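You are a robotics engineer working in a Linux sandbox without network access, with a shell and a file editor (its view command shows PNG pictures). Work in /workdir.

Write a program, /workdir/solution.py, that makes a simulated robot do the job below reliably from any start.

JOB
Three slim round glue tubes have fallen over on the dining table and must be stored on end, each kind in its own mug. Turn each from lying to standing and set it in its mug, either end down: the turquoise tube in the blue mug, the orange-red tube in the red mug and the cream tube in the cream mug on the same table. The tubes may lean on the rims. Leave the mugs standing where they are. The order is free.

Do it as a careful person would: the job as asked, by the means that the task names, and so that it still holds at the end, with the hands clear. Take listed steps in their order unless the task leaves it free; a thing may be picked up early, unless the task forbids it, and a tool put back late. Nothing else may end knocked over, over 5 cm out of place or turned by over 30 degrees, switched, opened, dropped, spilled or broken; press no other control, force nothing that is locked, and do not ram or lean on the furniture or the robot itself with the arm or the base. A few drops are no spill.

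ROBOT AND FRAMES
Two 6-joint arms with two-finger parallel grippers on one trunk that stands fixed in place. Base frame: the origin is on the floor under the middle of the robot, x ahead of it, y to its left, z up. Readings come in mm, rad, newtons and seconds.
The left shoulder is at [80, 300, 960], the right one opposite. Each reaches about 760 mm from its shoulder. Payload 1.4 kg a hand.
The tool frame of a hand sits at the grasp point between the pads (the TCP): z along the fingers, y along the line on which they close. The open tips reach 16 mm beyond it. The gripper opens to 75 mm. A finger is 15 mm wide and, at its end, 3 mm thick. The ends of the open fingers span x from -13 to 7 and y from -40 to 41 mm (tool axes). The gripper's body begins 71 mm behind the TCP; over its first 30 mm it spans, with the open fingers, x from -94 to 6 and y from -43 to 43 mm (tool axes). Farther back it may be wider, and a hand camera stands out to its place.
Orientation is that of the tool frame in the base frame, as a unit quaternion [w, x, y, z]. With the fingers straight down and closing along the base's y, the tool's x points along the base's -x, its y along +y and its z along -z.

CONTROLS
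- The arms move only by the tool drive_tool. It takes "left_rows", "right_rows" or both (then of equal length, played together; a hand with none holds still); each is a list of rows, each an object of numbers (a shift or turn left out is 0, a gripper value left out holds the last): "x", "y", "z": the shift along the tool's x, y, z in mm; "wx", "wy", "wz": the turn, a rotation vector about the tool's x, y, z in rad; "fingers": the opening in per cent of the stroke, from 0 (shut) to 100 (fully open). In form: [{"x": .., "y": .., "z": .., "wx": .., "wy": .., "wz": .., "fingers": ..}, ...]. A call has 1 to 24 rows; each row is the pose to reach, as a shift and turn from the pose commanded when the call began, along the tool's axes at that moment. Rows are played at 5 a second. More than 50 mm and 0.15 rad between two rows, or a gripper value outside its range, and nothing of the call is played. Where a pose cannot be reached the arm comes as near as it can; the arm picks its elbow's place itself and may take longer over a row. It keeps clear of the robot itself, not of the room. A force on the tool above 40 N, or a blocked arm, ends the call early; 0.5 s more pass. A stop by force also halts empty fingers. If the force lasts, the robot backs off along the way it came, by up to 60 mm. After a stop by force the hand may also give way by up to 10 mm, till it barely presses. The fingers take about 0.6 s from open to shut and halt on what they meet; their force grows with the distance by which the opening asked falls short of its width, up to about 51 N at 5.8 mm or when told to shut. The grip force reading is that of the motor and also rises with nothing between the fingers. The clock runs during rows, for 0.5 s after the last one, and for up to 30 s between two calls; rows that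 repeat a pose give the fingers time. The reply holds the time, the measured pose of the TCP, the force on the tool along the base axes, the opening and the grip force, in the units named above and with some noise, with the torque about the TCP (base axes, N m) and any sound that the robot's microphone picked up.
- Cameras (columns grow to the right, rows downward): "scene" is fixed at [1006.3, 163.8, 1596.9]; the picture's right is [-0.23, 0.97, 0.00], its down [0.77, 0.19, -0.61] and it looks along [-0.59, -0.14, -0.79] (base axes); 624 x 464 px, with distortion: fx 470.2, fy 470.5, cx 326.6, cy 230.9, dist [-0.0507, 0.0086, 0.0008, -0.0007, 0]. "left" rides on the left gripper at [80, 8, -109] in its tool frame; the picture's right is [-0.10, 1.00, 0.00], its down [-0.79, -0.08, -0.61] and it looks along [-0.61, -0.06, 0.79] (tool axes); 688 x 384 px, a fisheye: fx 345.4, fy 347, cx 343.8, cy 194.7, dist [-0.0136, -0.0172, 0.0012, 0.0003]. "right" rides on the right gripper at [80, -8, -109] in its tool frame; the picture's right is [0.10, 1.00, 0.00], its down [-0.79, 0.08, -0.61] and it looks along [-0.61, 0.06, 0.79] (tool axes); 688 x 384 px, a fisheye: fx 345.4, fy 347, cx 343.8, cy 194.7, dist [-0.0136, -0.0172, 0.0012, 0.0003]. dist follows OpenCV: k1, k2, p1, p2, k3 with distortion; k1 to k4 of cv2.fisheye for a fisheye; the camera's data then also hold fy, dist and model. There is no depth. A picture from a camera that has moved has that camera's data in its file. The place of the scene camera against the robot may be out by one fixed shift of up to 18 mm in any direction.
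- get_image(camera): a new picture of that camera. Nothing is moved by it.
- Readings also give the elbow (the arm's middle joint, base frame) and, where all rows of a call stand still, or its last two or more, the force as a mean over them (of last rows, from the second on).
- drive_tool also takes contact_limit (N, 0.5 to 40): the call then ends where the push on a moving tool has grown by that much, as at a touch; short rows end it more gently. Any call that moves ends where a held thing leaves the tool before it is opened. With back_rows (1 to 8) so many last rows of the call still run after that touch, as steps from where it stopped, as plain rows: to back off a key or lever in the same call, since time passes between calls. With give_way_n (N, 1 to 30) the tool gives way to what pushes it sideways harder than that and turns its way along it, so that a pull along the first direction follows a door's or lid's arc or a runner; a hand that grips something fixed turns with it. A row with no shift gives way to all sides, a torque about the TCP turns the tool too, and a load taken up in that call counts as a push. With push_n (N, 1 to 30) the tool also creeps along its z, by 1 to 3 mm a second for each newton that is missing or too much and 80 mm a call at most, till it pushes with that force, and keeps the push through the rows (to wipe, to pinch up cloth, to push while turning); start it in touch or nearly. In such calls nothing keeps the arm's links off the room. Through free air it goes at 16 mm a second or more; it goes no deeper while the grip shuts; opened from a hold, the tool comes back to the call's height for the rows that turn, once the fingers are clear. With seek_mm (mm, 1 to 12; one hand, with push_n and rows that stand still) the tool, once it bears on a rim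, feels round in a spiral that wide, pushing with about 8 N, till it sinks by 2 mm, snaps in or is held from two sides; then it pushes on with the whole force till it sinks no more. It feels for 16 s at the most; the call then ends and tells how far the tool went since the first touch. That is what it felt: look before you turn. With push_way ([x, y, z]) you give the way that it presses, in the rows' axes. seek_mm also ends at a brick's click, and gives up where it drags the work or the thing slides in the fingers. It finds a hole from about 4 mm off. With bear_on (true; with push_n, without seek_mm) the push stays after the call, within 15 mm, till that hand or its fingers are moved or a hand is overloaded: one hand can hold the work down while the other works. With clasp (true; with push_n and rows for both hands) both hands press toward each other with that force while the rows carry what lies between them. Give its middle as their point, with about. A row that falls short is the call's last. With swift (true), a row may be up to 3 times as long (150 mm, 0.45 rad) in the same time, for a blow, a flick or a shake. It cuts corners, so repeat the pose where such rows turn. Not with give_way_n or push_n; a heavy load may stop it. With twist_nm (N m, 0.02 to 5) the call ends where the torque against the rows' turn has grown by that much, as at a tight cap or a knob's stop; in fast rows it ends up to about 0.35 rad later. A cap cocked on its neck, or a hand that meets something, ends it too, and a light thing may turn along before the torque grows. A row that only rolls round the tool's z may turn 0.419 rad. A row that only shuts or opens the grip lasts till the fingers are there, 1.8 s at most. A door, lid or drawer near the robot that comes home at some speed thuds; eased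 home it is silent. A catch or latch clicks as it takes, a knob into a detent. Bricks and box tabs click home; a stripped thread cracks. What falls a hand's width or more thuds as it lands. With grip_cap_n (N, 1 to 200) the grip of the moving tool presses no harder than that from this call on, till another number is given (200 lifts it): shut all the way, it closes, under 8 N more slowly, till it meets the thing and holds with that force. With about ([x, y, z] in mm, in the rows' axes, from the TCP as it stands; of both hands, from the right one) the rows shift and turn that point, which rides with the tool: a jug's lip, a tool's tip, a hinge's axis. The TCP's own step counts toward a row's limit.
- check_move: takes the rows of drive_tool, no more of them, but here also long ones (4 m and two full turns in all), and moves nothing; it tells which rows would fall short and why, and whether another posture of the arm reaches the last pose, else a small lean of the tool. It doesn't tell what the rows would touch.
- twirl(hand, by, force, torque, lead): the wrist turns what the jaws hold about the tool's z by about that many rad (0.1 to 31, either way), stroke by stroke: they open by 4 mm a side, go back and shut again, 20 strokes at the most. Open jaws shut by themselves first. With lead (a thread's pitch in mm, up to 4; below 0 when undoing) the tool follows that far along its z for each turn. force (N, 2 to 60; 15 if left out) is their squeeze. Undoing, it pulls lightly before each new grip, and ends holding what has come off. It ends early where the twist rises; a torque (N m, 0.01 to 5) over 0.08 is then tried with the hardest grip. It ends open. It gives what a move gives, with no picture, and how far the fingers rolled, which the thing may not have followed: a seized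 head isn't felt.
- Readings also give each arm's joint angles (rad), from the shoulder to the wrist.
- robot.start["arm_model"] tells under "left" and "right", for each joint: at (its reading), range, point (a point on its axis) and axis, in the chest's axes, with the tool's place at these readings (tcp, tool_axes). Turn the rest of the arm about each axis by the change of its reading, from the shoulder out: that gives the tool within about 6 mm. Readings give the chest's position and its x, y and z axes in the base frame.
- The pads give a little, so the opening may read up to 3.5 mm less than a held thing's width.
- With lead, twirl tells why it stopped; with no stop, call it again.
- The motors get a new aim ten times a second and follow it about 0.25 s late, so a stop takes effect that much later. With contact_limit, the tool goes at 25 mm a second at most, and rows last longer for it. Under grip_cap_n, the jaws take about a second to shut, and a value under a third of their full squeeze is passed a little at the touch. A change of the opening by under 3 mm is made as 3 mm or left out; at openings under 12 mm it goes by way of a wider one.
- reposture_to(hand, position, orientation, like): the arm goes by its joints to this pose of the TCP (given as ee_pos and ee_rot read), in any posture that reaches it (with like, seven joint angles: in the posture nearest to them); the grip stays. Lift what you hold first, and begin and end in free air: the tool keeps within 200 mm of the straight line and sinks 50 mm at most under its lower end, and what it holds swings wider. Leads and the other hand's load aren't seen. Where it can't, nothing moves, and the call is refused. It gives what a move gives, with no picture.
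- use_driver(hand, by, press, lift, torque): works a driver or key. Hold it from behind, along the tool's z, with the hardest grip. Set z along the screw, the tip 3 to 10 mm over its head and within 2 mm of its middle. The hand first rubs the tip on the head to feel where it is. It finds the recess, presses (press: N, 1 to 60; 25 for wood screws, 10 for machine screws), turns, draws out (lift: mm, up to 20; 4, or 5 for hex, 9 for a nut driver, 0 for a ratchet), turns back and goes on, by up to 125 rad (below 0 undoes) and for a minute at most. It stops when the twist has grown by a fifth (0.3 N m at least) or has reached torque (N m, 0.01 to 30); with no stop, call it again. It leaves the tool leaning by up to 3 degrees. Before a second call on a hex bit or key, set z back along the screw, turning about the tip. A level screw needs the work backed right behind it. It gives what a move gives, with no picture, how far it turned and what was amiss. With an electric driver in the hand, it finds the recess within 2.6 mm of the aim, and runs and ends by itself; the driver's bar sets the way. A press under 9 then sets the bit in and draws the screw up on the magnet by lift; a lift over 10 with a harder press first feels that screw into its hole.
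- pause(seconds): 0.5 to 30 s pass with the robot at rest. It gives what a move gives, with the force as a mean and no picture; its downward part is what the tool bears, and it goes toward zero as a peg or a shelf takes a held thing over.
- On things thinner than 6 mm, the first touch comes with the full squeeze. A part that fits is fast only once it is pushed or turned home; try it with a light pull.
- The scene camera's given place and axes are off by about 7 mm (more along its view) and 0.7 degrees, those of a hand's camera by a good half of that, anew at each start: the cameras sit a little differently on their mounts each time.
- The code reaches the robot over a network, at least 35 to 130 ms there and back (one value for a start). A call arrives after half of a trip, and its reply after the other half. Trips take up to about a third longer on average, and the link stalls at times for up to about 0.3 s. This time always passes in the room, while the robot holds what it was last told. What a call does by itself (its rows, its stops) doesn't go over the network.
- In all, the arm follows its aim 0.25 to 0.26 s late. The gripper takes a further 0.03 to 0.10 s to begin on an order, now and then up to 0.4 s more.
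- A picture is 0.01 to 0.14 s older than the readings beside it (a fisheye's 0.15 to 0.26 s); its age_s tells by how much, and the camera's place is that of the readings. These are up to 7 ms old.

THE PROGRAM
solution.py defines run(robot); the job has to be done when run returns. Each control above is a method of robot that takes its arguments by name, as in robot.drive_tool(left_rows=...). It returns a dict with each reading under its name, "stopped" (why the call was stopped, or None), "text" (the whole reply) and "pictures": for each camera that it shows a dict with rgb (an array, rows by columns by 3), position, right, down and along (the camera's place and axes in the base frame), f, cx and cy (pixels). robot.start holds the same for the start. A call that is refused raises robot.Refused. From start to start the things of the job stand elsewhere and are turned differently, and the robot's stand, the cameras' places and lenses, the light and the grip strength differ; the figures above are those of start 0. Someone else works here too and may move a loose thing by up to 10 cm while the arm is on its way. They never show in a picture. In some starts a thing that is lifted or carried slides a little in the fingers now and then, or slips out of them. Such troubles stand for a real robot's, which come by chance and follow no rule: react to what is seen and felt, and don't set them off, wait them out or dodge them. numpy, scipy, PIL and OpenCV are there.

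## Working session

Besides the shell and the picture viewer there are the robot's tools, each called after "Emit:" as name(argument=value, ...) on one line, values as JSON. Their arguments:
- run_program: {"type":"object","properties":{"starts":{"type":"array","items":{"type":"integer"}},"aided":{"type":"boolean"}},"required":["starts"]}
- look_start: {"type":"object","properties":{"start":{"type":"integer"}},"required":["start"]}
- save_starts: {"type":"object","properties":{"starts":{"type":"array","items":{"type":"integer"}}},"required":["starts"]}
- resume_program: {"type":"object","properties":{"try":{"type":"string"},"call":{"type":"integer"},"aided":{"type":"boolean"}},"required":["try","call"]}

Start 0 reads:
time: 0.0
left_ee_pos: [398.6, 300.3, 885.7]
left_ee_rot: [0.003, 0.003, 1.0, 0.001]
left_force: [0.4, -0.2, -0.1]
left_wrist_torque: [-0.01, -0.03, 0.0]
left_opening: 75.0
left_finger_force: 0.0
left_joint angles: [0.002, 0.466, 0.0, 1.627, 1.044, 1.573, -0.005]
left_elbow: [198.1, 299.8, 1196.0]
right_ee_pos: [397.3, -300.5, 884.5]
right_ee_rot: [0.001, -0.001, 1.0, 0.004]
right_force: [-0.7, 0.5, 0.9]
right_wrist_torque: [0.03, 0.01, 0.03]
right_opening: 75.0
right_finger_force: 0.0
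right_joint angles: [-0.003, 0.468, 0.0, 1.628, 1.044, 1.564, -0.005]
right_elbow: [198.9, -301.0, 1196.0]
chest position: [-0.0, -0.1, 960.0]
chest axes: [[1.0, 0.0, 0.0], [0.0, 1.0, 0.0], [0.0, 0.0, 1.0]]
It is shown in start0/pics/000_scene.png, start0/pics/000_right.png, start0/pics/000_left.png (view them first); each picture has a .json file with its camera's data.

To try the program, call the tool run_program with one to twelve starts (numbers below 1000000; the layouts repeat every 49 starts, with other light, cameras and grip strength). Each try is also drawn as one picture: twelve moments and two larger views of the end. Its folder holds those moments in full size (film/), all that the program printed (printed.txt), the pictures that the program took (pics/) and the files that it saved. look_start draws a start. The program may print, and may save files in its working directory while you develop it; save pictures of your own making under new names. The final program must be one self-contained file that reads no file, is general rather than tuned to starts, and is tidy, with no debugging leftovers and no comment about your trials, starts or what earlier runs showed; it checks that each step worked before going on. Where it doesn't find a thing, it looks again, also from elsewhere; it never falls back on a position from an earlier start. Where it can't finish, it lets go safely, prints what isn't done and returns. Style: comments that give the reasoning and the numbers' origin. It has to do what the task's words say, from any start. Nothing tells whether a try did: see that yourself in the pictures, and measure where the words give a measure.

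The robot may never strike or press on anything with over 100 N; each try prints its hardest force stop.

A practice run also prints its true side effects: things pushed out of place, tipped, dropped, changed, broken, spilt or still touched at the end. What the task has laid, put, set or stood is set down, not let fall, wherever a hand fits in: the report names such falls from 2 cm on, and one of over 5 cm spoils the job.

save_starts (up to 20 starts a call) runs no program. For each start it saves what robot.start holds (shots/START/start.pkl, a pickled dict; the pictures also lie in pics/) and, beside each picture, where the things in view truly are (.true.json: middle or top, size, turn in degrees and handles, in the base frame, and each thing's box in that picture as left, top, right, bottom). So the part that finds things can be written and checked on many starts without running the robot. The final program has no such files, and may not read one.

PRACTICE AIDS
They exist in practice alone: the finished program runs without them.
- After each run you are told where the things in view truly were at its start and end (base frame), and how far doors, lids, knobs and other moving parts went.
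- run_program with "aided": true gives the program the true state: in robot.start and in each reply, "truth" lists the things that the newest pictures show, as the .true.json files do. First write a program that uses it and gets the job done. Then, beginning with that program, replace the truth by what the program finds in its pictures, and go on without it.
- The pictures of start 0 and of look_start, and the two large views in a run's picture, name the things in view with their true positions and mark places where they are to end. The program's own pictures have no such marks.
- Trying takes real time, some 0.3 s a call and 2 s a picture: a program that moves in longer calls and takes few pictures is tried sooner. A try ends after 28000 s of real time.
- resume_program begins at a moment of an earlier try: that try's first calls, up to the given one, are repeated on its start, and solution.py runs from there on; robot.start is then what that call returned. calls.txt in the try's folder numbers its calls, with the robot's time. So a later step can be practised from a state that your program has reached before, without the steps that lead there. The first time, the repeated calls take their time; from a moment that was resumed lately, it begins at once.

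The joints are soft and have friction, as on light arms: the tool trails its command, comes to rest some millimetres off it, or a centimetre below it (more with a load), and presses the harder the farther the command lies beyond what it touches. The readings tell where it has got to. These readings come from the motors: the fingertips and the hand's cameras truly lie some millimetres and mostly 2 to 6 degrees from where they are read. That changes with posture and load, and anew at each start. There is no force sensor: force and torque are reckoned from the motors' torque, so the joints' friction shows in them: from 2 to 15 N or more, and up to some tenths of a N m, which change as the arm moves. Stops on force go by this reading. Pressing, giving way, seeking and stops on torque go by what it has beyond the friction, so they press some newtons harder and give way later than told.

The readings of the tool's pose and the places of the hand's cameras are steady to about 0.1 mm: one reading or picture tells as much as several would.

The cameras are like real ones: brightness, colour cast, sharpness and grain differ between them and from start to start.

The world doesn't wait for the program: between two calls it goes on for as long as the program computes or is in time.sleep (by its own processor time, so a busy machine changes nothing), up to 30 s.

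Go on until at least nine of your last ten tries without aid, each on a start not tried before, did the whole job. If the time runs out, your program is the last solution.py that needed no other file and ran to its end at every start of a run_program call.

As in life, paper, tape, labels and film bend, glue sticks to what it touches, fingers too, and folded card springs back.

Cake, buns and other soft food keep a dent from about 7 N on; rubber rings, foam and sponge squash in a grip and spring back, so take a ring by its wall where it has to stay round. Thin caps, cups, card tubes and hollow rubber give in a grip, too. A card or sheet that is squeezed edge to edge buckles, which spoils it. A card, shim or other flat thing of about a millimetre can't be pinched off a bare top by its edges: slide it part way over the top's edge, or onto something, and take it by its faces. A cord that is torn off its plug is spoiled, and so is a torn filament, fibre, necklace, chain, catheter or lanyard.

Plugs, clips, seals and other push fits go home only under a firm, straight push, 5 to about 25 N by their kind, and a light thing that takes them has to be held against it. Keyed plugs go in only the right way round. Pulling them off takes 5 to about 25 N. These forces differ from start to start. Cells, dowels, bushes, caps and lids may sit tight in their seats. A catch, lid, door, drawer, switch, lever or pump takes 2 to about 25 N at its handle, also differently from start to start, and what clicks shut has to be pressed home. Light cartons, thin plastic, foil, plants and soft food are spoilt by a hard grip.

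```bash
cd /workdir; ls -laR . | head -60; cat start0/pics/*.json; nproc; python3 -c "import cv2, scipy, numpy; print(cv2.__version__, scipy.__version__, numpy.__version__)"
```

```text
.:
total 16
drwxr-xr-x  4 agent agent 4096 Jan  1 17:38 .
drwxr-xr-x 22 root  root  4096 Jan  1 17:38 ..
drwxr-xr-x  2 agent agent 4096 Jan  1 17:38 pics
drwxr-xr-x  3 agent agent 4096 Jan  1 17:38 start0

./pics:
total 8
drwxr-xr-x 2 agent agent 4096 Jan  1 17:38 .
drwxr-xr-x 4 agent agent 4096 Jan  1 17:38 ..

./start0:
total 12
drwxr-xr-x 3 agent agent 4096 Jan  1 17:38 .
drwxr-xr-x 4 agent agent 4096 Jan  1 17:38 ..
drwxr-xr-x 2 agent agent 4096 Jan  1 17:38 pics

./start0/pics:
total 1160
drwxr-xr-x 2 agent agent   4096 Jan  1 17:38 .
drwxr-xr-x 3 agent agent   4096 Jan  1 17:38 ..
-rw-r--r-- 1 agent agent    271 Jan  1  1970 000_left.json
-rw-r--r-- 1 agent agent 362677 Jan  1  1970 000_left.png
-rw-r--r-- 1 agent agent    273 Jan  1  1970 000_right.json
-rw-r--r-- 1 agent agent 353591 Jan  1  1970 000_right.png
-rw-r--r-- 1 agent agent    276 Jan  1  1970 000_scene.json
-rw-r--r-- 1 agent agent 443790 Jan  1  1970 000_scene.png
{"position": [316.9, 308.8, 994.1], "right": [0.1038, 0.9946, 0.0023], "down": [0.7826, -0.0831, 0.617], "along": [0.6138, -0.0622, -0.787], "f": 345.4, "cx": 343.8, "cy": 194.7, "fy": 347.0, "dist": [-0.0136, -0.0172, 0.0012, 0.0003], "model": "fisheye", "age_s": 0.204}{"position": [316.2, -309.7, 993.5], "right": [-0.0994, 0.9951, 0.0061], "down": [0.7861, 0.0747, 0.6136], "along": [0.6101, 0.0657, -0.7896], "f": 345.4, "cx": 343.8, "cy": 194.7, "fy": 347.0, "dist": [-0.0136, -0.0172, 0.0012, 0.0003], "model": "fisheye", "age_s": 0.232}{"position": [1006.3, 163.8, 1596.9], "right": [-0.2344, 0.9721, 0.0], "down": [0.7725, 0.1863, -0.6071], "along": [-0.5902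, -0.1423, -0.7946], "f": 470.2, "cx": 326.6, "cy": 230.9, "fy": 470.5, "dist": [-0.0507, 0.0086, 0.0008, -0.0007, 0], "model": "radial", "age_s": 0.108}2
4.12.0 1.16.1 2.3.5
```

View /workdir/start0/pics/000_scene.png

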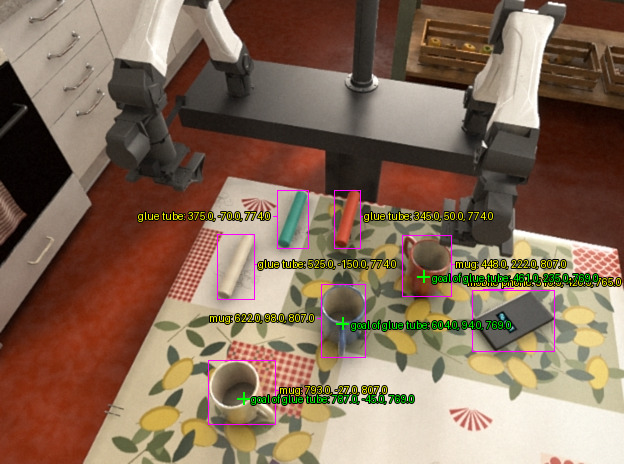

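View /workdir/start0/pics/000_right.png

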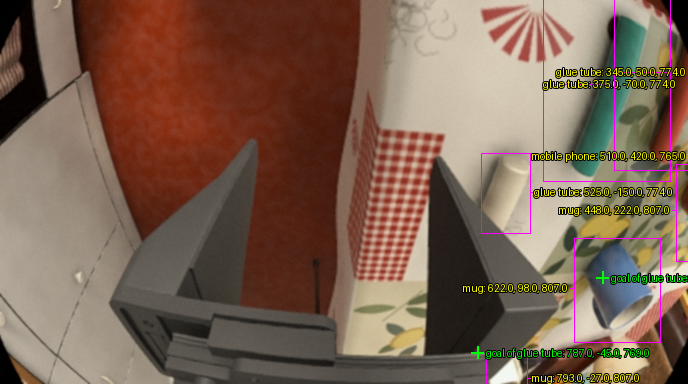

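View /workdir/start0/pics/000_left.png

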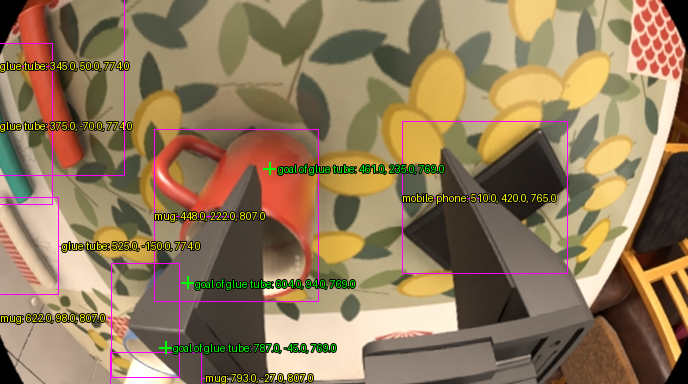

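Emit:
save_starts(starts=[0,1,2,3,4,5,6,7,8,9,10,11,12,13,14,15,16,17,18,19])

```text
shots/0: start.pkl, pics/000_scene.true.json, pics/000_right.true.json, pics/000_left.true.json
shots/1: start.pkl, pics/000_scene.true.json, pics/000_right.true.json, pics/000_left.true.json
shots/2: start.pkl, pics/000_scene.true.json, pics/000_right.true.json, pics/000_left.true.json
shots/3: start.pkl, pics/000_scene.true.json, pics/000_right.true.json, pics/000_left.true.json
shots/4: start.pkl, pics/000_scene.true.json, pics/000_right.true.json, pics/000_left.true.json
shots/5: start.pkl, pics/000_scene.true.json, pics/000_right.true.json, pics/000_left.true.json
shots/6: start.pkl, pics/000_scene.true.json, pics/000_right.true.json, pics/000_left.true.json
shots/7: start.pkl, pics/000_scene.true.json, pics/000_right.true.json, pics/000_left.true.json
shots/8: start.pkl, pics/000_scene.true.json, pics/000_right.true.json, pics/000_left.true.json
shots/9: start.pkl, pics/000_scene.true.json, pics/000_right.true.json, pics/000_left.true.json
shots/10: start.pkl, pics/000_scene.true.json, pics/000_right.true.json, pics/000_left.true.json
shots/11: start.pkl, pics/000_scene.true.json, pics/000_right.true.json, pics/000_left.true.json
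shots/12: start.pkl, pics/000_scene.true.json, pics/000_right.true.json, pics/000_left.true.json
shots/13: start.pkl, pics/000_scene.true.json, pics/000_right.true.json, pics/000_left.true.json
shots/14: start.pkl, pics/000_scene.true.json, pics/000_right.true.json, pics/000_left.true.json
shots/15: start.pkl, pics/000_scene.true.json, pics/000_right.true.json, pics/000_left.true.json
shots/16: start.pkl, pics/000_scene.true.json, pics/000_right.true.json, pics/000_left.true.json
shots/17: start.pkl, pics/000_scene.true.json, pics/000_right.true.json, pics/000_left.true.json
shots/18: start.pkl, pics/000_scene.true.json, pics/000_right.true.json, pics/000_left.true.json
shots/19: start.pkl, pics/000_scene.true.json, pics/000_right.true.json, pics/000_left.true.json
```

```bash
cd /workdir; ls shots/0 shots/0/pics; cat shots/0/pics/000_scene.true.json; echo; python3 -c "
import pickle
d=pickle.load(open('shots/0/start.pkl','rb'))
for k,v in d.items():
    if k=='pictures':
        for c,p in v.items(): print(c,{a:(b if a!='rgb' else b.shape) for a,b in p.items()})
    else: print(k,repr(v))
"; pip list 2>/dev/null
```

```text
shots/0:
pics
start.pkl

shots/0/pics:
000_left.json
000_left.png
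000_left.true.json
000_right.json
000_right.png
000_right.true.json
000_scene.json
000_scene.png
000_scene.true.json
{"time_s": 0.0, "things": [{"name": "glue tube", "centre": [375.0, -70.0, 774.0], "size": [28.0, 28.0, 150.0], "yaw": -90.0, "tilt": 90, "foot_top_z": [760.0, 788.0], "box": [277, 190, 308, 248]}, {"name": "mug", "centre": [622.0, 98.0, 807.0], "size": [117.0, 78.0, 94.0], "yaw": 11.0, "tilt": 0, "foot_top_z": [760.0, 854.0], "handles": [[673.0, 107.0, 814.0]], "box": [321, 284, 365, 357]}, {"name": "glue tube", "centre": [345.0, 50.0, 774.0], "size": [28.0, 28.0, 150.0], "yaw": -90.0, "tilt": 90, "foot_top_z": [760.0, 788.0], "box": [334, 190, 360, 248]}, {"name": "mug", "centre": [448.0, 222.0, 807.0], "size": [117.0, 78.0, 94.0], "yaw": -136.0, "tilt": 0, "foot_top_z": [760.0, 854.0], "handles": [[411.0, 186.0, 814.0]], "box": [402, 235, 451, 296]}, {"name": "glue tube", "centre": [525.0, -150.0, 774.0], "size": [28.0, 28.0, 150.0], "yaw": -90.0, "tilt": 90, "foot_top_z": [760.0, 788.0], "box": [217, 234, 254, 299]}, {"name": "mug", "centre": [793.0, -27.0, 807.0], "size": [117.0, 78.0, 94.0], "yaw": 71.0, "tilt": 0, "foot_top_z": [760.0, 854.0], "handles": [[810.0, 21.0, 814.0]], "box": [208, 360, 275, 424]}, {"name": "mobile phone", "centre": [510.0, 420.0, 765.0], "size": [75.0, 150.0, 11.0], "yaw": -140.0, "tilt": 0, "foot_top_z": [760.0, 771.0], "box": [472, 290, 554, 351]}]}
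stopped None
text 'time: 0.0\nleft_ee_pos: [398.6, 300.3, 885.7]\nleft_ee_rot: [0.003, 0.003, 1.0, 0.001]\nleft_force: [0.4, -0.2, -0.1]\nleft_wrist_torque: [-0.01, -0.03, 0.0]\nleft_opening: 75.0\nleft_finger_force: 0.0\nleft_joint angles: [0.002, 0.466, 0.0, 1.627, 1.044, 1.573, -0.005]\nleft_elbow: [198.1, 299.8, 1196.0]\nright_ee_pos: [397.3, -300.5, 884.5]\nright_ee_rot: [0.001, -0.001, 1.0, 0.004]\nright_force: [-0.7, 0.5, 0.9]\nright_wrist_torque: [0.03, 0.01, 0.03]\nright_opening: 75.0\nright_finger_force: 0.0\nright_joint angles: [-0.003, 0.468, 0.0, 1.628, 1.044, 1.564, -0.005]\nright_elbow: [198.9, -301.0, 1196.0]\nchest position: [-0.0, -0.1, 960.0]\nchest axes: [[1.0, 0.0, 0.0], [0.0, 1.0, 0.0], [0.0, 0.0, 1.0]]'
time 0.0
left_ee_pos [398.6, 300.3, 885.7]
left_ee_rot [0.003, 0.003, 1.0, 0.001]
left_force [0.4, -0.2, -0.1]
left_wrist_torque [-0.01, -0.03, 0.0]
left_opening 75.0
left_finger_force 0.0
left_joint angles [0.002, 0.466, 0.0, 1.627, 1.044, 1.573, -0.005]
left_elbow [198.1, 299.8, 1196.0]
right_ee_pos [397.3, -300.5, 884.5]
right_ee_rot [0.001, -0.001, 1.0, 0.004]
right_force [-0.7, 0.5, 0.9]
right_wrist_torque [0.03, 0.01, 0.03]
right_opening 75.0
right_finger_force 0.0
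right_joint angles [-0.003, 0.468, 0.0, 1.628, 1.044, 1.564, -0.005]
right_elbow [198.9, -301.0, 1196.0]
chest position [-0.0, -0.1, 960.0]
chest axes [[1.0, 0.0, 0.0], [0.0, 1.0, 0.0], [0.0, 0.0, 1.0]]
scene {'position': array([1006.3,  163.8, 1596.9]), 'right': array([-0.2344,  0.9721,  0.    ]), 'down': array([ 0.7725,  0.1863, -0.6071]), 'along': array([-0.5902, -0.1423, -0.7946]), 'f': 470.2, 'cx': 326.6, 'cy': 230.9, 'fy': 470.5, 'dist': array([-0.0507,  0.0086,  0.0008, -0.0007,  0.    ]), 'model': 'radial', 'age_s': 0.108, 'rgb': (464, 624, 3)}
right {'position': array([ 316.2, -309.7,  993.5]), 'right': array([-0.0994,  0.9951,  0.0061]), 'down': array([0.7861, 0.0747, 0.6136]), 'along': array([ 0.6101,  0.0657, -0.7896]), 'f': 345.4, 'cx': 343.8, 'cy': 194.7, 'fy': 347.0, 'dist': array([-0.0136, -0.0172,  0.0012,  0.0003]), 'model': 'fisheye', 'age_s': 0.232, 'rgb': (384, 688, 3)}
left {'position': array([316.9, 308.8, 994.1]), 'right': array([0.1038, 0.9946, 0.0023]), 'down': array([ 0.7826, -0.0831,  0.617 ]), 'along': array([ 0.6138, -0.0622, -0.787 ]), 'f': 345.4, 'cx': 343.8, 'cy': 194.7, 'fy': 347.0, 'dist': array([-0.0136, -0.0172,  0.0012,  0.0003]), 'model': 'fisheye', 'age_s': 0.204, 'rgb': (384, 688, 3)}
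arm_model {'left': {'at': [0.00087, 0.4653, 0.0, 1.62595, 1.04388, 1.57324, -0.00559], 'range': [[-2.58309, 3.01942], [-1.53589, 2.05949], [0.0, 0.0], [0.03491, 3.05433], [-1.53589, 1.53589], [0.03491, 3.10669], [-2.05949, 2.05949]], 'point': [[60.0, 300.0, -40.9], [80.0, 300.0, 0.0], [80.0, 300.0, 0.0], [198.5, 299.8, 235.9], [440.9, 299.6, 166.2], [480.8, 299.6, 92.4], [441.6, 299.7, 56.9]], 'axis': [[0.0, 0.0, -1.0], [0.0009, 1.0, 0.0], [0.0, 0.0, 0.0], [0.0009, 1.0, 0.0], [0.0009, 1.0, 0.0], [1.0, -0.0009, 0.0065], [-0.0065, -0.0024, 1.0]], 'slides': [False, False, False, False, False, False, False], 'tcp': [398.4, 300.3, -74.4], 'tool_axes': [[-1.0, 0.0066, -0.0065], [0.0066, 1.0, 0.0024], [0.0065, 0.0024, -1.0]]}, 'right': {'at': [-0.00384, 0.46705, 0.0, 1.62909, 1.04423, 1.56382, -0.00524], 'range': [[-2.58309, 3.01942], [-1.53589, 2.05949], [0.0, 0.0], [0.03491, 3.05433], [-1.53589, 1.53589], [0.03491, 3.10669], [-2.05949, 2.05949]], 'point': [[60.0, -300.0, -40.9], [80.0, -300.1, 0.0], [80.0, -300.1, 0.0], [198.8, -300.5, 235.7], [440.9, -301.4, 164.8], [480.5, -301.6, 90.9], [441.1, -301.2, 55.5]], 'axis': [[0.0, 0.0, 1.0], [0.0039, 1.0, 0.0], [0.0, 0.0, 0.0], [0.0039, 1.0, 0.0], [0.0039, 1.0, 0.0], [-1.0, 0.0039, -0.0014], [0.0015, 0.007, -1.0]], 'slides': [False, False, False, False, False, False, False], 'tcp': [397.3, -300.4, -75.6], 'tool_axes': [[-1.0, -0.0014, -0.0015], [-0.0014, 1.0, 0.007], [0.0015, 0.007, -1.0]]}}
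```

Emit:
save_starts(starts=[20,21,22,23,24,25,26,27,28,29,30,31,32,33,34,35,36,37,38,39])

```text
shots/20: start.pkl, pics/000_scene.true.json, pics/000_right.true.json, pics/000_left.true.json
shots/21: start.pkl, pics/000_scene.true.json, pics/000_right.true.json, pics/000_left.true.json
shots/22: start.pkl, pics/000_scene.true.json, pics/000_right.true.json, pics/000_left.true.json
shots/23: start.pkl, pics/000_scene.true.json, pics/000_right.true.json, pics/000_left.true.json
shots/24: start.pkl, pics/000_scene.true.json, pics/000_right.true.json, pics/000_left.true.json
shots/25: start.pkl, pics/000_scene.true.json, pics/000_right.true.json, pics/000_left.true.json
shots/26: start.pkl, pics/000_scene.true.json, pics/000_right.true.json, pics/000_left.true.json
shots/27: start.pkl, pics/000_scene.true.json, pics/000_right.true.json, pics/000_left.true.json
shots/28: start.pkl, pics/000_scene.true.json, pics/000_right.true.json, pics/000_left.true.json
shots/29: start.pkl, pics/000_scene.true.json, pics/000_right.true.json, pics/000_left.true.json
shots/30: start.pkl, pics/000_scene.true.json, pics/000_right.true.json, pics/000_left.true.json
shots/31: start.pkl, pics/000_scene.true.json, pics/000_right.true.json, pics/000_left.true.json
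shots/32: start.pkl, pics/000_scene.true.json, pics/000_right.true.json, pics/000_left.true.json
shots/33: start.pkl, pics/000_scene.true.json, pics/000_right.true.json, pics/000_left.true.json
shots/34: start.pkl, pics/000_scene.true.json, pics/000_right.true.json, pics/000_left.true.json
shots/35: start.pkl, pics/000_scene.true.json, pics/000_right.true.json, pics/000_left.true.json
shots/36: start.pkl, pics/000_scene.true.json, pics/000_right.true.json, pics/000_left.true.json
shots/37: start.pkl, pics/000_scene.true.json, pics/000_right.true.json, pics/000_left.true.json
shots/38: start.pkl, pics/000_scene.true.json, pics/000_right.true.json, pics/000_left.true.json
shots/39: start.pkl, pics/000_scene.true.json, pics/000_right.true.json, pics/000_left.true.json
```

```bash
cd /workdir; ls shots | wc -l; cat > montage.py <<'E'
import sys, cv2, numpy as np
def montage(paths, out, cols=3, scale=1.0, labels=None):
    ims=[cv2.imread(p) if isinstance(p,str) else p for p in paths]
    h=max(i.shape[0] for i in ims); w=max(i.shape[1] for i in ims)
    rows=(len(ims)+cols-1)//cols
    M=np.zeros((rows*h,cols*w,3),np.uint8)
    for k,i in enumerate(ims):
        i=i.copy()
        if labels: cv2.putText(i,str(labels[k]),(5,20),0,0.7,(0,255,255),2)
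        M[k//cols*h:k//cols*h+i.shape[0],k%cols*w:k%cols*w+i.shape[1]]=i
    if scale!=1: M=cv2.resize(M,None,fx=scale,fy=scale,interpolation=cv2.INTER_AREA)
    cv2.imwrite(out,M)
E
mkdir -p v; python3 -c "
from montage import montage
for b in range(0,40,9):
    r=list(range(b,min(b+9,40)))
    montage([f'shots/{s}/pics/000_scene.png' for s in r],f'v/m{b}.png',3,1.0,r)
"
python3 - <<'E'
import json,pickle
for s in range(40):
    t=json.load(open(f'/workdir/shots/{s}/pics/000_scene.true.json'))['things']
    d=pickle.load(open(f'/workdir/shots/{s}/start.pkl','rb'))
    print(s, d['pictures']['scene']['position'], d['chest position'], d['left_ee_pos'],d['right_ee_pos'])
    for x in t: print('    ',x['name'],x['centre'],x['size'],x['yaw'],x['foot_top_z'])
    if s>=7: break
E
```

```text
40
0 [1006.3  163.8 1596.9] [-0.0, -0.1, 960.0] [398.6, 300.3, 885.7] [397.3, -300.5, 884.5]
     glue tube [375.0, -70.0, 774.0] [28.0, 28.0, 150.0] -90.0 [760.0, 788.0]
     mug [622.0, 98.0, 807.0] [117.0, 78.0, 94.0] 11.0 [760.0, 854.0]
     glue tube [345.0, 50.0, 774.0] [28.0, 28.0, 150.0] -90.0 [760.0, 788.0]
     mug [448.0, 222.0, 807.0] [117.0, 78.0, 94.0] -136.0 [760.0, 854.0]
     glue tube [525.0, -150.0, 774.0] [28.0, 28.0, 150.0] -90.0 [760.0, 788.0]
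     mug [793.0, -27.0, 807.0] [117.0, 78.0, 94.0] 71.0 [760.0, 854.0]
     mobile phone [510.0, 420.0, 765.0] [75.0, 150.0, 11.0] -140.0 [760.0, 771.0]
1 [ 718.7 -408.9 1604.3] [0.0, 0.1, 960.1] [397.8, 301.0, 885.7] [397.8, -299.7, 884.5]
     glue tube [325.0, -70.0, 774.0] [28.0, 28.0, 150.0] -90.0 [760.0, 788.0]
     mug [550.0, 39.0, 807.0] [117.0, 78.0, 94.0] -85.0 [760.0, 854.0]
     glue tube [295.0, 50.0, 774.0] [28.0, 28.0, 150.0] -90.0 [760.0, 788.0]
     mug [487.0, 191.0, 807.0] [117.0, 78.0, 94.0] -12.0 [760.0, 854.0]
     glue tube [475.0, -150.0, 774.0] [28.0, 28.0, 150.0] -90.0 [760.0, 788.0]
     mug [723.0, -2.0, 807.0] [117.0, 78.0, 94.0] -87.0 [760.0, 854.0]
     mobile phone [460.0, 420.0, 765.0] [75.0, 150.0, 11.0] -140.0 [760.0, 771.0]
2 [ 835.6  634.3 1448.9] [0.1, -0.2, 960.2] [394.6, 302.0, 891.7] [398.3, -300.2, 884.3]
     glue tube [375.0, -170.0, 774.0] [28.0, 28.0, 150.0] -90.0 [760.0, 788.0]
     mug [637.0, -92.0, 807.0] [117.0, 78.0, 94.0] 148.0 [760.0, 854.0]
     glue tube [345.0, -50.0, 774.0] [28.0, 28.0, 150.0] -90.0 [760.0, 788.0]
     mug [585.0, 106.0, 807.0] [117.0, 78.0, 94.0] -68.0 [760.0, 854.0]
     glue tube [525.0, -250.0, 774.0] [28.0, 28.0, 150.0] -90.0 [760.0, 788.0]
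     mug [794.0, -139.0, 807.0] [117.0, 78.0, 94.0] -102.0 [760.0, 854.0]
     mobile phone [510.0, 320.0, 765.0] [75.0, 150.0, 11.0] -140.0 [760.0, 771.0]
3 [ 987.6  -26.9 1699. ] [0.0, 0.2, 960.0] [399.0, 299.8, 885.8] [397.5, -302.5, 884.7]
     glue tube [325.0, -120.0, 774.0] [28.0, 28.0, 150.0] -90.0 [760.0, 788.0]
     mug [597.0, -11.0, 807.0] [117.0, 78.0, 94.0] 73.0 [760.0, 854.0]
     glue tube [295.0, 0.0, 774.0] [28.0, 28.0, 150.0] -90.0 [760.0, 788.0]
     mug [417.0, 190.0, 807.0] [117.0, 78.0, 94.0] 166.0 [760.0, 854.0]
     glue tube [475.0, -200.0, 774.0] [28.0, 28.0, 150.0] -90.0 [760.0, 788.0]
     mug [784.0, -172.0, 807.0] [117.0, 78.0, 94.0] -13.0 [760.0, 854.0]
     mobile phone [460.0, 370.0, 765.0] [75.0, 150.0, 11.0] -140.0 [760.0, 771.0]
4 [1003.4 -140.8 1549.8] [0.0, -0.0, 960.0] [393.5, 302.5, 889.7] [397.5, -303.0, 884.7]
     glue tube [275.0, -70.0, 774.0] [28.0, 28.0, 150.0] -90.0 [760.0, 788.0]
     mug [545.0, 73.0, 807.0] [117.0, 78.0, 94.0] 11.0 [760.0, 854.0]
     glue tube [245.0, 50.0, 774.0] [28.0, 28.0, 150.0] -90.0 [760.0, 788.0]
     mug [391.0, 237.0, 807.0] [117.0, 78.0, 94.0] -61.0 [760.0, 854.0]
     glue tube [425.0, -150.0, 774.0] [28.0, 28.0, 150.0] -90.0 [760.0, 788.0]
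     mug [709.0, -94.0, 807.0] [117.0, 78.0, 94.0] 176.0 [760.0, 854.0]
     mobile phone [410.0, 420.0, 765.0] [75.0, 150.0, 11.0] -140.0 [760.0, 771.0]
5 [ 921.8  368.7 1656.3] [-0.2, 0.1, 959.9] [396.8, 302.5, 884.6] [395.3, -299.7, 884.3]
     glue tube [325.0, -170.0, 774.0] [28.0, 28.0, 150.0] -90.0 [760.0, 788.0]
     mug [578.0, -90.0, 807.0] [117.0, 78.0, 94.0] 81.0 [760.0, 854.0]
     glue tube [295.0, -50.0, 774.0] [28.0, 28.0, 150.0] -90.0 [760.0, 788.0]
     mug [451.0, 136.0, 807.0] [117.0, 78.0, 94.0] 27.0 [760.0, 854.0]
     glue tube [475.0, -250.0, 774.0] [28.0, 28.0, 150.0] -90.0 [760.0, 788.0]
     mug [746.0, -239.0, 807.0] [117.0, 78.0, 94.0] 175.0 [760.0, 854.0]
     mobile phone [460.0, 320.0, 765.0] [75.0, 150.0, 11.0] -140.0 [760.0, 771.0]
6 [ 761.9 -423.9 1711.2] [-0.1, 0.1, 959.9] [396.1, 303.3, 884.9] [398.0, -299.5, 884.6]
     glue tube [325.0, -120.0, 774.0] [28.0, 28.0, 150.0] -90.0 [760.0, 788.0]
     mug [560.0, -1.0, 807.0] [117.0, 78.0, 94.0] 27.0 [760.0, 854.0]
     glue tube [295.0, 0.0, 774.0] [28.0, 28.0, 150.0] -90.0 [760.0, 788.0]
     mug [434.0, 195.0, 807.0] [117.0, 78.0, 94.0] 95.0 [760.0, 854.0]
     glue tube [475.0, -200.0, 774.0] [28.0, 28.0, 150.0] -90.0 [760.0, 788.0]
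     mug [725.0, -223.0, 807.0] [117.0, 78.0, 94.0] -118.0 [760.0, 854.0]
     mobile phone [460.0, 370.0, 765.0] [75.0, 150.0, 11.0] -140.0 [760.0, 771.0]
7 [1119.9  183.5 1485.4] [-0.1, 0.1, 960.0] [393.5, 299.1, 890.1] [394.3, -299.9, 884.6]
     glue tube [325.0, -70.0, 774.0] [28.0, 28.0, 150.0] -90.0 [760.0, 788.0]
     mug [589.0, 14.0, 807.0] [117.0, 78.0, 94.0] 126.0 [760.0, 854.0]
     glue tube [295.0, 50.0, 774.0] [28.0, 28.0, 150.0] -90.0 [760.0, 788.0]
     mug [492.0, 256.0, 807.0] [117.0, 78.0, 94.0] 25.0 [760.0, 854.0]
     glue tube [475.0, -150.0, 774.0] [28.0, 28.0, 150.0] -90.0 [760.0, 788.0]
     mug [750.0, -152.0, 807.0] [117.0, 78.0, 94.0] -81.0 [760.0, 854.0]
     mobile phone [460.0, 420.0, 765.0] [75.0, 150.0, 11.0] -140.0 [760.0, 771.0]
```

Emit:
save_starts(starts=[40,41,42,43,44,45,46,47,48])

```text
shots/40: start.pkl, pics/000_scene.true.json, pics/000_right.true.json, pics/000_left.true.json
shots/41: start.pkl, pics/000_scene.true.json, pics/000_right.true.json, pics/000_left.true.json
shots/42: start.pkl, pics/000_scene.true.json, pics/000_right.true.json, pics/000_left.true.json
shots/43: start.pkl, pics/000_scene.true.json, pics/000_right.true.json, pics/000_left.true.json
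shots/44: start.pkl, pics/000_scene.true.json, pics/000_right.true.json, pics/000_left.true.json
shots/45: start.pkl, pics/000_scene.true.json, pics/000_right.true.json, pics/000_left.true.json
shots/46: start.pkl, pics/000_scene.true.json, pics/000_right.true.json, pics/000_left.true.json
shots/47: start.pkl, pics/000_scene.true.json, pics/000_right.true.json, pics/000_left.true.json
shots/48: start.pkl, pics/000_scene.true.json, pics/000_right.true.json, pics/000_left.true.json
```

View /workdir/v/m0.png

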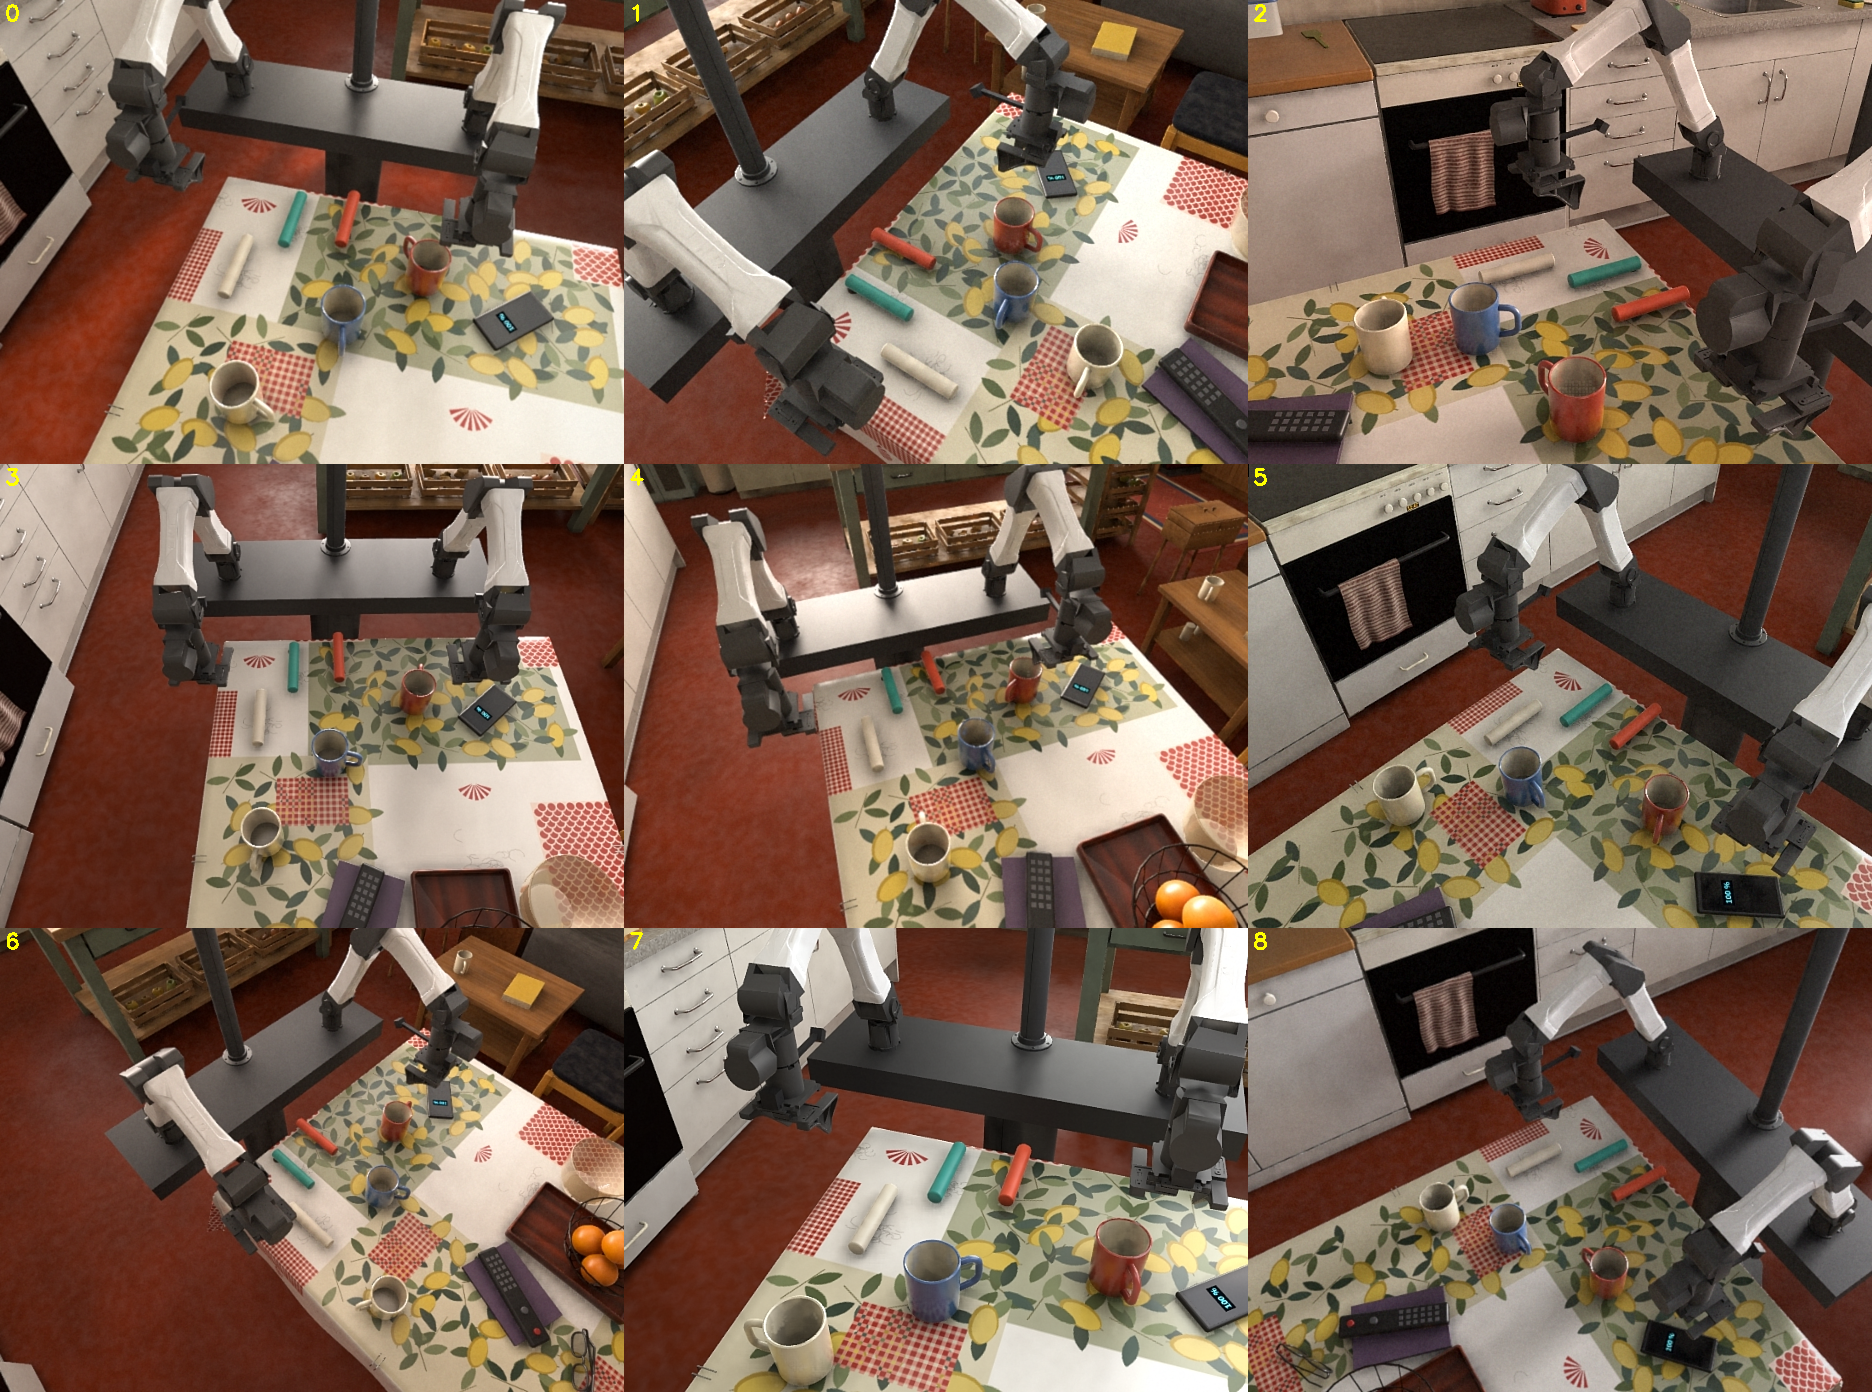

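```bash
cd /workdir; python3 - <<'E'
import json,pickle,numpy as np
for s in range(49):
    t=json.load(open(f'/workdir/shots/{s}/pics/000_scene.true.json'))['things']
    d=pickle.load(open(f'/workdir/shots/{s}/start.pkl','rb'))
    p=d['pictures']['scene']
    tubes=[x for x in t if x['name']=='glue tube']; mugs=[x for x in t if x['name']=='mug']
    oth=[x for x in t if x['name'] not in('mug','glue tube')]
    print(s, p['position'].round().astype(int).tolist(), p['rgb'].shape[:2], round(p['f']), 'T',[(int(x['centre'][0]),int(x['centre'][1]),int(x['yaw'])) for x in tubes],'M',[(int(x['centre'][0]),int(x['centre'][1])) for x in mugs], set(tuple(x['size']) for x in tubes+mugs)-{(28,28,150),(117,78,94)}, set(x['foot_top_z'][0] for x in t), [x['name'] for x in oth if x['name']!='mobile phone'])
E
```

```text
0 [1006, 164, 1597] (464, 624) 470 T [(375, -70, -90), (345, 50, -90), (525, -150, -90)] M [(622, 98), (448, 222), (793, -27)] set() {760.0} []
1 [719, -409, 1604] (464, 624) 512 T [(325, -70, -90), (295, 50, -90), (475, -150, -90)] M [(550, 39), (487, 191), (723, -2)] set() {760.0} []
2 [836, 634, 1449] (464, 624) 604 T [(375, -170, -90), (345, -50, -90), (525, -250, -90)] M [(637, -92), (585, 106), (794, -139)] set() {760.0} []
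3 [988, -27, 1699] (464, 624) 432 T [(325, -120, -90), (295, 0, -90), (475, -200, -90)] M [(597, -11), (417, 190), (784, -172)] set() {760.0} []
4 [1003, -141, 1550] (464, 624) 409 T [(275, -70, -90), (245, 50, -90), (425, -150, -90)] M [(545, 73), (391, 237), (709, -94)] set() {760.0} []
5 [922, 369, 1656] (464, 624) 536 T [(325, -170, -90), (295, -50, -90), (475, -250, -90)] M [(578, -90), (451, 136), (746, -239)] set() {760.0} []
6 [762, -424, 1711] (464, 624) 390 T [(325, -120, -90), (295, 0, -90), (475, -200, -90)] M [(560, -1), (434, 195), (725, -223)] set() {760.0} []
7 [1120, 184, 1485] (464, 624) 604 T [(325, -70, -90), (295, 50, -90), (475, -150, -90)] M [(589, 14), (492, 256), (750, -152)] set() {760.0} []
8 [873, 576, 1982] (464, 624) 604 T [(325, -170, -90), (295, -50, -90), (475, -250, -90)] M [(628, -69), (511, 105), (719, -225)] set() {760.0} []
9 [1061, -50, 1665] (464, 624) 487 T [(375, -120, -90), (345, 0, -90), (525, -200, -90)] M [(649, 0), (552, 172), (767, -219)] set() {760.0} []
10 [869, 399, 1684] (464, 624) 604 T [(325, -170, -90), (295, -50, -90), (475, -250, -90)] M [(604, -61), (408, 161), (752, -219)] set() {760.0} []
11 [818, 300, 1682] (464, 624) 565 T [(325, -70, -90), (295, 50, -90), (475, -150, -90)] M [(577, 36), (456, 211), (709, -156)] set() {760.0} []
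12 [940, 135, 1710] (464, 624) 593 T [(325, -170, -90), (295, -50, -90), (475, -250, -90)] M [(610, -38), (484, 134), (745, -224)] set() {760.0} []
13 [900, -500, 1499] (464, 624) 461 T [(325, -70, -90), (295, 50, -90), (475, -150, -90)] M [(581, 7), (541, 153), (748, -134)] set() {760.0} []
14 [1190, 228, 1477] (464, 624) 604 T [(375, -170, -90), (345, -50, -90), (525, -250, -90)] M [(646, -96), (572, 127), (808, -194)] set() {760.0} []
15 [1053, -288, 1405] (464, 624) 459 T [(275, -170, -90), (245, -50, -90), (425, -250, -90)] M [(537, -113), (417, 161), (682, -135)] set() {760.0} []
16 [931, 486, 1579] (464, 624) 601 T [(325, -120, -90), (295, 0, -90), (475, -200, -90)] M [(587, -59), (518, 148), (747, -224)] set() {760.0} []
17 [1231, -6, 1935] (464, 624) 604 T [(275, -170, -90), (245, -50, -90), (425, -250, -90)] M [(535, -48), (434, 126), (701, -240)] set() {760.0} []
18 [930, 177, 1602] (464, 624) 560 T [(275, -70, -90), (245, 50, -90), (425, -150, -90)] M [(498, 20), (405, 228), (659, -142)] set() {760.0} []
19 [918, 410, 1628] (464, 624) 590 T [(325, -120, -90), (295, 0, -90), (475, -200, -90)] M [(573, -29), (445, 144), (736, -222)] set() {760.0} []
20 [1126, -78, 1653] (464, 624) 497 T [(375, -170, -90), (345, -50, -90), (525, -250, -90)] M [(637, -40), (516, 95), (799, -259)] set() {760.0} []
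21 [892, 466, 1609] (464, 624) 604 T [(375, -120, -90), (345, 0, -90), (525, -200, -90)] M [(654, -46), (603, 118), (781, -189)] set() {760.0} []
22 [964, 30, 1694] (464, 624) 480 T [(325, -170, -90), (295, -50, -90), (475, -250, -90)] M [(571, -47), (482, 123), (764, -182)] set() {760.0} []
23 [1198, 314, 1411] (464, 624) 572 T [(375, -170, -90), (345, -50, -90), (525, -250, -90)] M [(615, -104), (477, 159), (771, -228)] set() {760.0} []
24 [721, 449, 1667] (464, 624) 579 T [(375, -170, -90), (345, -50, -90), (525, -250, -90)] M [(598, -95), (527, 118), (782, -141)] set() {760.0} []
25 [918, 91, 1708] (464, 624) 449 T [(275, -120, -90), (245, 0, -90), (425, -200, -90)] M [(550, 7), (374, 192), (769, -129)] set() {760.0} []
26 [964, -325, 1564] (464, 624) 404 T [(275, -70, -90), (245, 50, -90), (425, -150, -90)] M [(500, -12), (412, 214), (705, -168)] set() {760.0} []
27 [989, -492, 1458] (464, 624) 450 T [(375, -120, -90), (345, 0, -90), (525, -200, -90)] M [(624, 27), (502, 191), (784, -117)] set() {760.0} []
28 [941, 232, 1629] (464, 624) 584 T [(375, -170, -90), (345, -50, -90), (525, -250, -90)] M [(640, -76), (583, 80), (790, -89)] set() {760.0} []
29 [838, 313, 1669] (464, 624) 584 T [(375, -120, -90), (345, 0, -90), (525, -200, -90)] M [(623, -4), (475, 155), (764, -132)] set() {760.0} []
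30 [950, -64, 1602] (464, 624) 427 T [(325, -120, -90), (295, 0, -90), (475, -200, -90)] M [(562, 6), (429, 174), (708, -79)] set() {760.0} []
31 [1058, 269, 1428] (464, 624) 604 T [(275, -170, -90), (245, -50, -90), (425, -250, -90)] M [(552, -74), (419, 142), (681, -134)] set() {760.0} []
32 [1051, -459, 1423] (464, 624) 448 T [(325, -120, -90), (295, 0, -90), (475, -200, -90)] M [(606, -6), (473, 173), (727, -198)] set() {760.0} []
33 [1262, -118, 1389] (464, 624) 588 T [(428, 110, -135), (491, 216, -135), (477, -53, -135)] M [(697, 0), (761, 180), (703, -257)] set() {760.0} []
34 [944, -261, 1671] (464, 624) 405 T [(375, -70, -90), (345, 50, -90), (525, -150, -90)] M [(595, -28), (529, 207), (805, -108)] set() {760.0} []
35 [1381, -278, 1737] (464, 624) 598 T [(325, -120, -90), (295, 0, -90), (475, -200, -90)] M [(532, 23), (387, 179), (768, -188)] set() {760.0} []
36 [1103, 62, 1417] (464, 624) 522 T [(275, -70, -90), (245, 50, -90), (425, -150, -90)] M [(539, 28), (441, 219), (675, -109)] set() {760.0} []
37 [1075, -73, 1637] (464, 624) 451 T [(375, -120, -90), (345, 0, -90), (525, -200, -90)] M [(649, -79), (509, 162), (816, -181)] set() {760.0} []
38 [975, 545, 1468] (464, 624) 604 T [(325, -170, -90), (295, -50, -90), (475, -250, -90)] M [(575, -66), (523, 99), (745, -211)] set() {760.0} []
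39 [879, 489, 1550] (464, 624) 581 T [(375, -120, -90), (345, 0, -90), (525, -200, -90)] M [(627, -45), (494, 161), (740, -184)] set() {760.0} []
40 [852, 501, 1573] (464, 624) 561 T [(275, -120, -90), (245, 0, -90), (425, -200, -90)] M [(581, -85), (461, 160), (720, -192)] set() {760.0} []
41 [904, 65, 1665] (464, 624) 505 T [(275, -170, -90), (245, -50, -90), (425, -250, -90)] M [(556, -79), (441, 115), (700, -161)] set() {760.0} []
42 [1118, 254, 1526] (464, 624) 604 T [(325, -170, -90), (295, -50, -90), (475, -250, -90)] M [(568, -72), (461, 95), (770, -199)] set() {760.0} []
43 [888, -445, 1646] (464, 624) 390 T [(325, -120, -90), (295, 0, -90), (475, -200, -90)] M [(578, 15), (423, 188), (761, -205)] set() {760.0} []
44 [875, -254, 1712] (464, 624) 393 T [(275, -120, -90), (245, 0, -90), (425, -200, -90)] M [(541, -27), (386, 162), (701, -213)] set() {760.0} []
45 [927, -260, 1652] (464, 624) 419 T [(275, -170, -90), (245, -50, -90), (425, -250, -90)] M [(488, -106), (434, 96), (672, -228)] set() {760.0} []
46 [1084, 240, 1449] (464, 624) 604 T [(275, -170, -90), (245, -50, -90), (425, -250, -90)] M [(528, -131), (390, 146), (685, -183)] set() {760.0} []
47 [1053, 203, 1568] (464, 624) 571 T [(325, -120, -90), (295, 0, -90), (475, -200, -90)] M [(572, -78), (489, 175), (764, -153)] set() {760.0} []
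48 [900, -90, 1648] (464, 624) 406 T [(275, -70, -90), (245, 50, -90), (425, -150, -90)] M [(534, 30), (403, 234), (701, -111)] set() {760.0} []
```

```bash
cd /workdir; python3 -c "
from montage import montage
r=[33,13,15,17,26,35,14,23,46]
montage([f'shots/{s}/pics/000_scene.png' for s in r],f'v/m0.png',3,1.0,r)
montage([f'shots/{s}/pics/000_{c}.png' for s in [33,15,20] for c in ('left','right')],f'v/m1.png',2,1.0)
"; python3 - <<'E'
import json
for s in (33,3,6):
  for x in json.load(open(f'/workdir/shots/{s}/pics/000_scene.true.json'))['things']: print(s,x)
E
```

```text
33 {'name': 'glue tube', 'centre': [428.0, 110.0, 774.0], 'size': [28.0, 28.0, 150.0], 'yaw': -135.0, 'tilt': 90, 'foot_top_z': [760.0, 788.0], 'box': [357, 245, 413, 297]}
33 {'name': 'mug', 'centre': [697.0, 0.0, 807.0], 'size': [117.0, 78.0, 94.0], 'yaw': -51.0, 'tilt': 0, 'foot_top_z': [760.0, 854.0], 'handles': [[729.0, -40.0, 814.0]], 'box': [326, 318, 395, 406]}
33 {'name': 'glue tube', 'centre': [491.0, 216.0, 774.0], 'size': [28.0, 28.0, 150.0], 'yaw': -135.0, 'tilt': 90, 'foot_top_z': [760.0, 788.0], 'box': [427, 259, 478, 314]}
33 {'name': 'mug', 'centre': [761.0, 180.0, 807.0], 'size': [117.0, 78.0, 94.0], 'yaw': -4.0, 'tilt': 0, 'foot_top_z': [760.0, 854.0], 'handles': [[812.0, 176.0, 814.0]], 'box': [460, 332, 529, 429]}
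33 {'name': 'glue tube', 'centre': [477.0, -53.0, 774.0], 'size': [28.0, 28.0, 150.0], 'yaw': -135.0, 'tilt': 90, 'foot_top_z': [760.0, 788.0], 'box': [265, 269, 332, 325]}
33 {'name': 'mug', 'centre': [703.0, -257.0, 807.0], 'size': [117.0, 78.0, 94.0], 'yaw': -153.0, 'tilt': 0, 'foot_top_z': [760.0, 854.0], 'handles': [[658.0, -281.0, 814.0]], 'box': [131, 355, 204, 450]}
3 {'name': 'glue tube', 'centre': [325.0, -120.0, 774.0], 'size': [28.0, 28.0, 150.0], 'yaw': -90.0, 'tilt': 90, 'foot_top_z': [760.0, 788.0], 'box': [287, 178, 300, 229]}
3 {'name': 'mug', 'centre': [597.0, -11.0, 807.0], 'size': [117.0, 78.0, 94.0], 'yaw': 73.0, 'tilt': 0, 'foot_top_z': [760.0, 854.0], 'handles': [[612.0, 38.0, 814.0]], 'box': [312, 265, 363, 313]}
3 {'name': 'glue tube', 'centre': [295.0, 0.0, 774.0], 'size': [28.0, 28.0, 150.0], 'yaw': -90.0, 'tilt': 90, 'foot_top_z': [760.0, 788.0], 'box': [333, 168, 345, 219]}
3 {'name': 'mug', 'centre': [417.0, 190.0, 807.0], 'size': [117.0, 78.0, 94.0], 'yaw': 166.0, 'tilt': 0, 'foot_top_z': [760.0, 854.0], 'handles': [[367.0, 202.0, 814.0]], 'box': [398, 200, 436, 252]}
3 {'name': 'glue tube', 'centre': [475.0, -200.0, 774.0], 'size': [28.0, 28.0, 150.0], 'yaw': -90.0, 'tilt': 90, 'foot_top_z': [760.0, 788.0], 'box': [252, 225, 267, 282]}
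3 {'name': 'mug', 'centre': [784.0, -172.0, 807.0], 'size': [117.0, 78.0, 94.0], 'yaw': -13.0, 'tilt': 0, 'foot_top_z': [760.0, 854.0], 'handles': [[834.0, -183.0, 814.0]], 'box': [240, 343, 284, 407]}
3 {'name': 'mobile phone', 'centre': [460.0, 370.0, 765.0], 'size': [75.0, 150.0, 11.0], 'yaw': -140.0, 'tilt': 0, 'foot_top_z': [760.0, 771.0], 'box': [458, 220, 516, 273]}
6 {'name': 'glue tube', 'centre': [325.0, -120.0, 774.0], 'size': [28.0, 28.0, 150.0], 'yaw': -90.0, 'tilt': 90, 'foot_top_z': [760.0, 788.0], 'box': [272, 220, 315, 262]}
6 {'name': 'mug', 'centre': [560.0, -1.0, 807.0], 'size': [117.0, 78.0, 94.0], 'yaw': 27.0, 'tilt': 0, 'foot_top_z': [760.0, 854.0], 'handles': [[605.0, 23.0, 814.0]], 'box': [365, 237, 411, 280]}
6 {'name': 'glue tube', 'centre': [295.0, 0.0, 774.0], 'size': [28.0, 28.0, 150.0], 'yaw': -90.0, 'tilt': 90, 'foot_top_z': [760.0, 788.0], 'box': [296, 190, 338, 227]}
6 {'name': 'mug', 'centre': [434.0, 195.0, 807.0], 'size': [117.0, 78.0, 94.0], 'yaw': 95.0, 'tilt': 0, 'foot_top_z': [760.0, 854.0], 'handles': [[430.0, 246.0, 814.0]], 'box': [380, 173, 413, 214]}
6 {'name': 'glue tube', 'centre': [475.0, -200.0, 774.0], 'size': [28.0, 28.0, 150.0], 'yaw': -90.0, 'tilt': 90, 'foot_top_z': [760.0, 788.0], 'box': [289, 274, 334, 321]}
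6 {'name': 'mug', 'centre': [725.0, -223.0, 807.0], 'size': [117.0, 78.0, 94.0], 'yaw': -118.0, 'tilt': 0, 'foot_top_z': [760.0, 854.0], 'handles': [[701.0, -269.0, 814.0]], 'box': [354, 347, 409, 392]}
6 {'name': 'mobile phone', 'centre': [460.0, 370.0, 765.0], 'size': [75.0, 150.0, 11.0], 'yaw': -140.0, 'tilt': 0, 'foot_top_z': [760.0, 771.0], 'box': [426, 152, 453, 192]}
```

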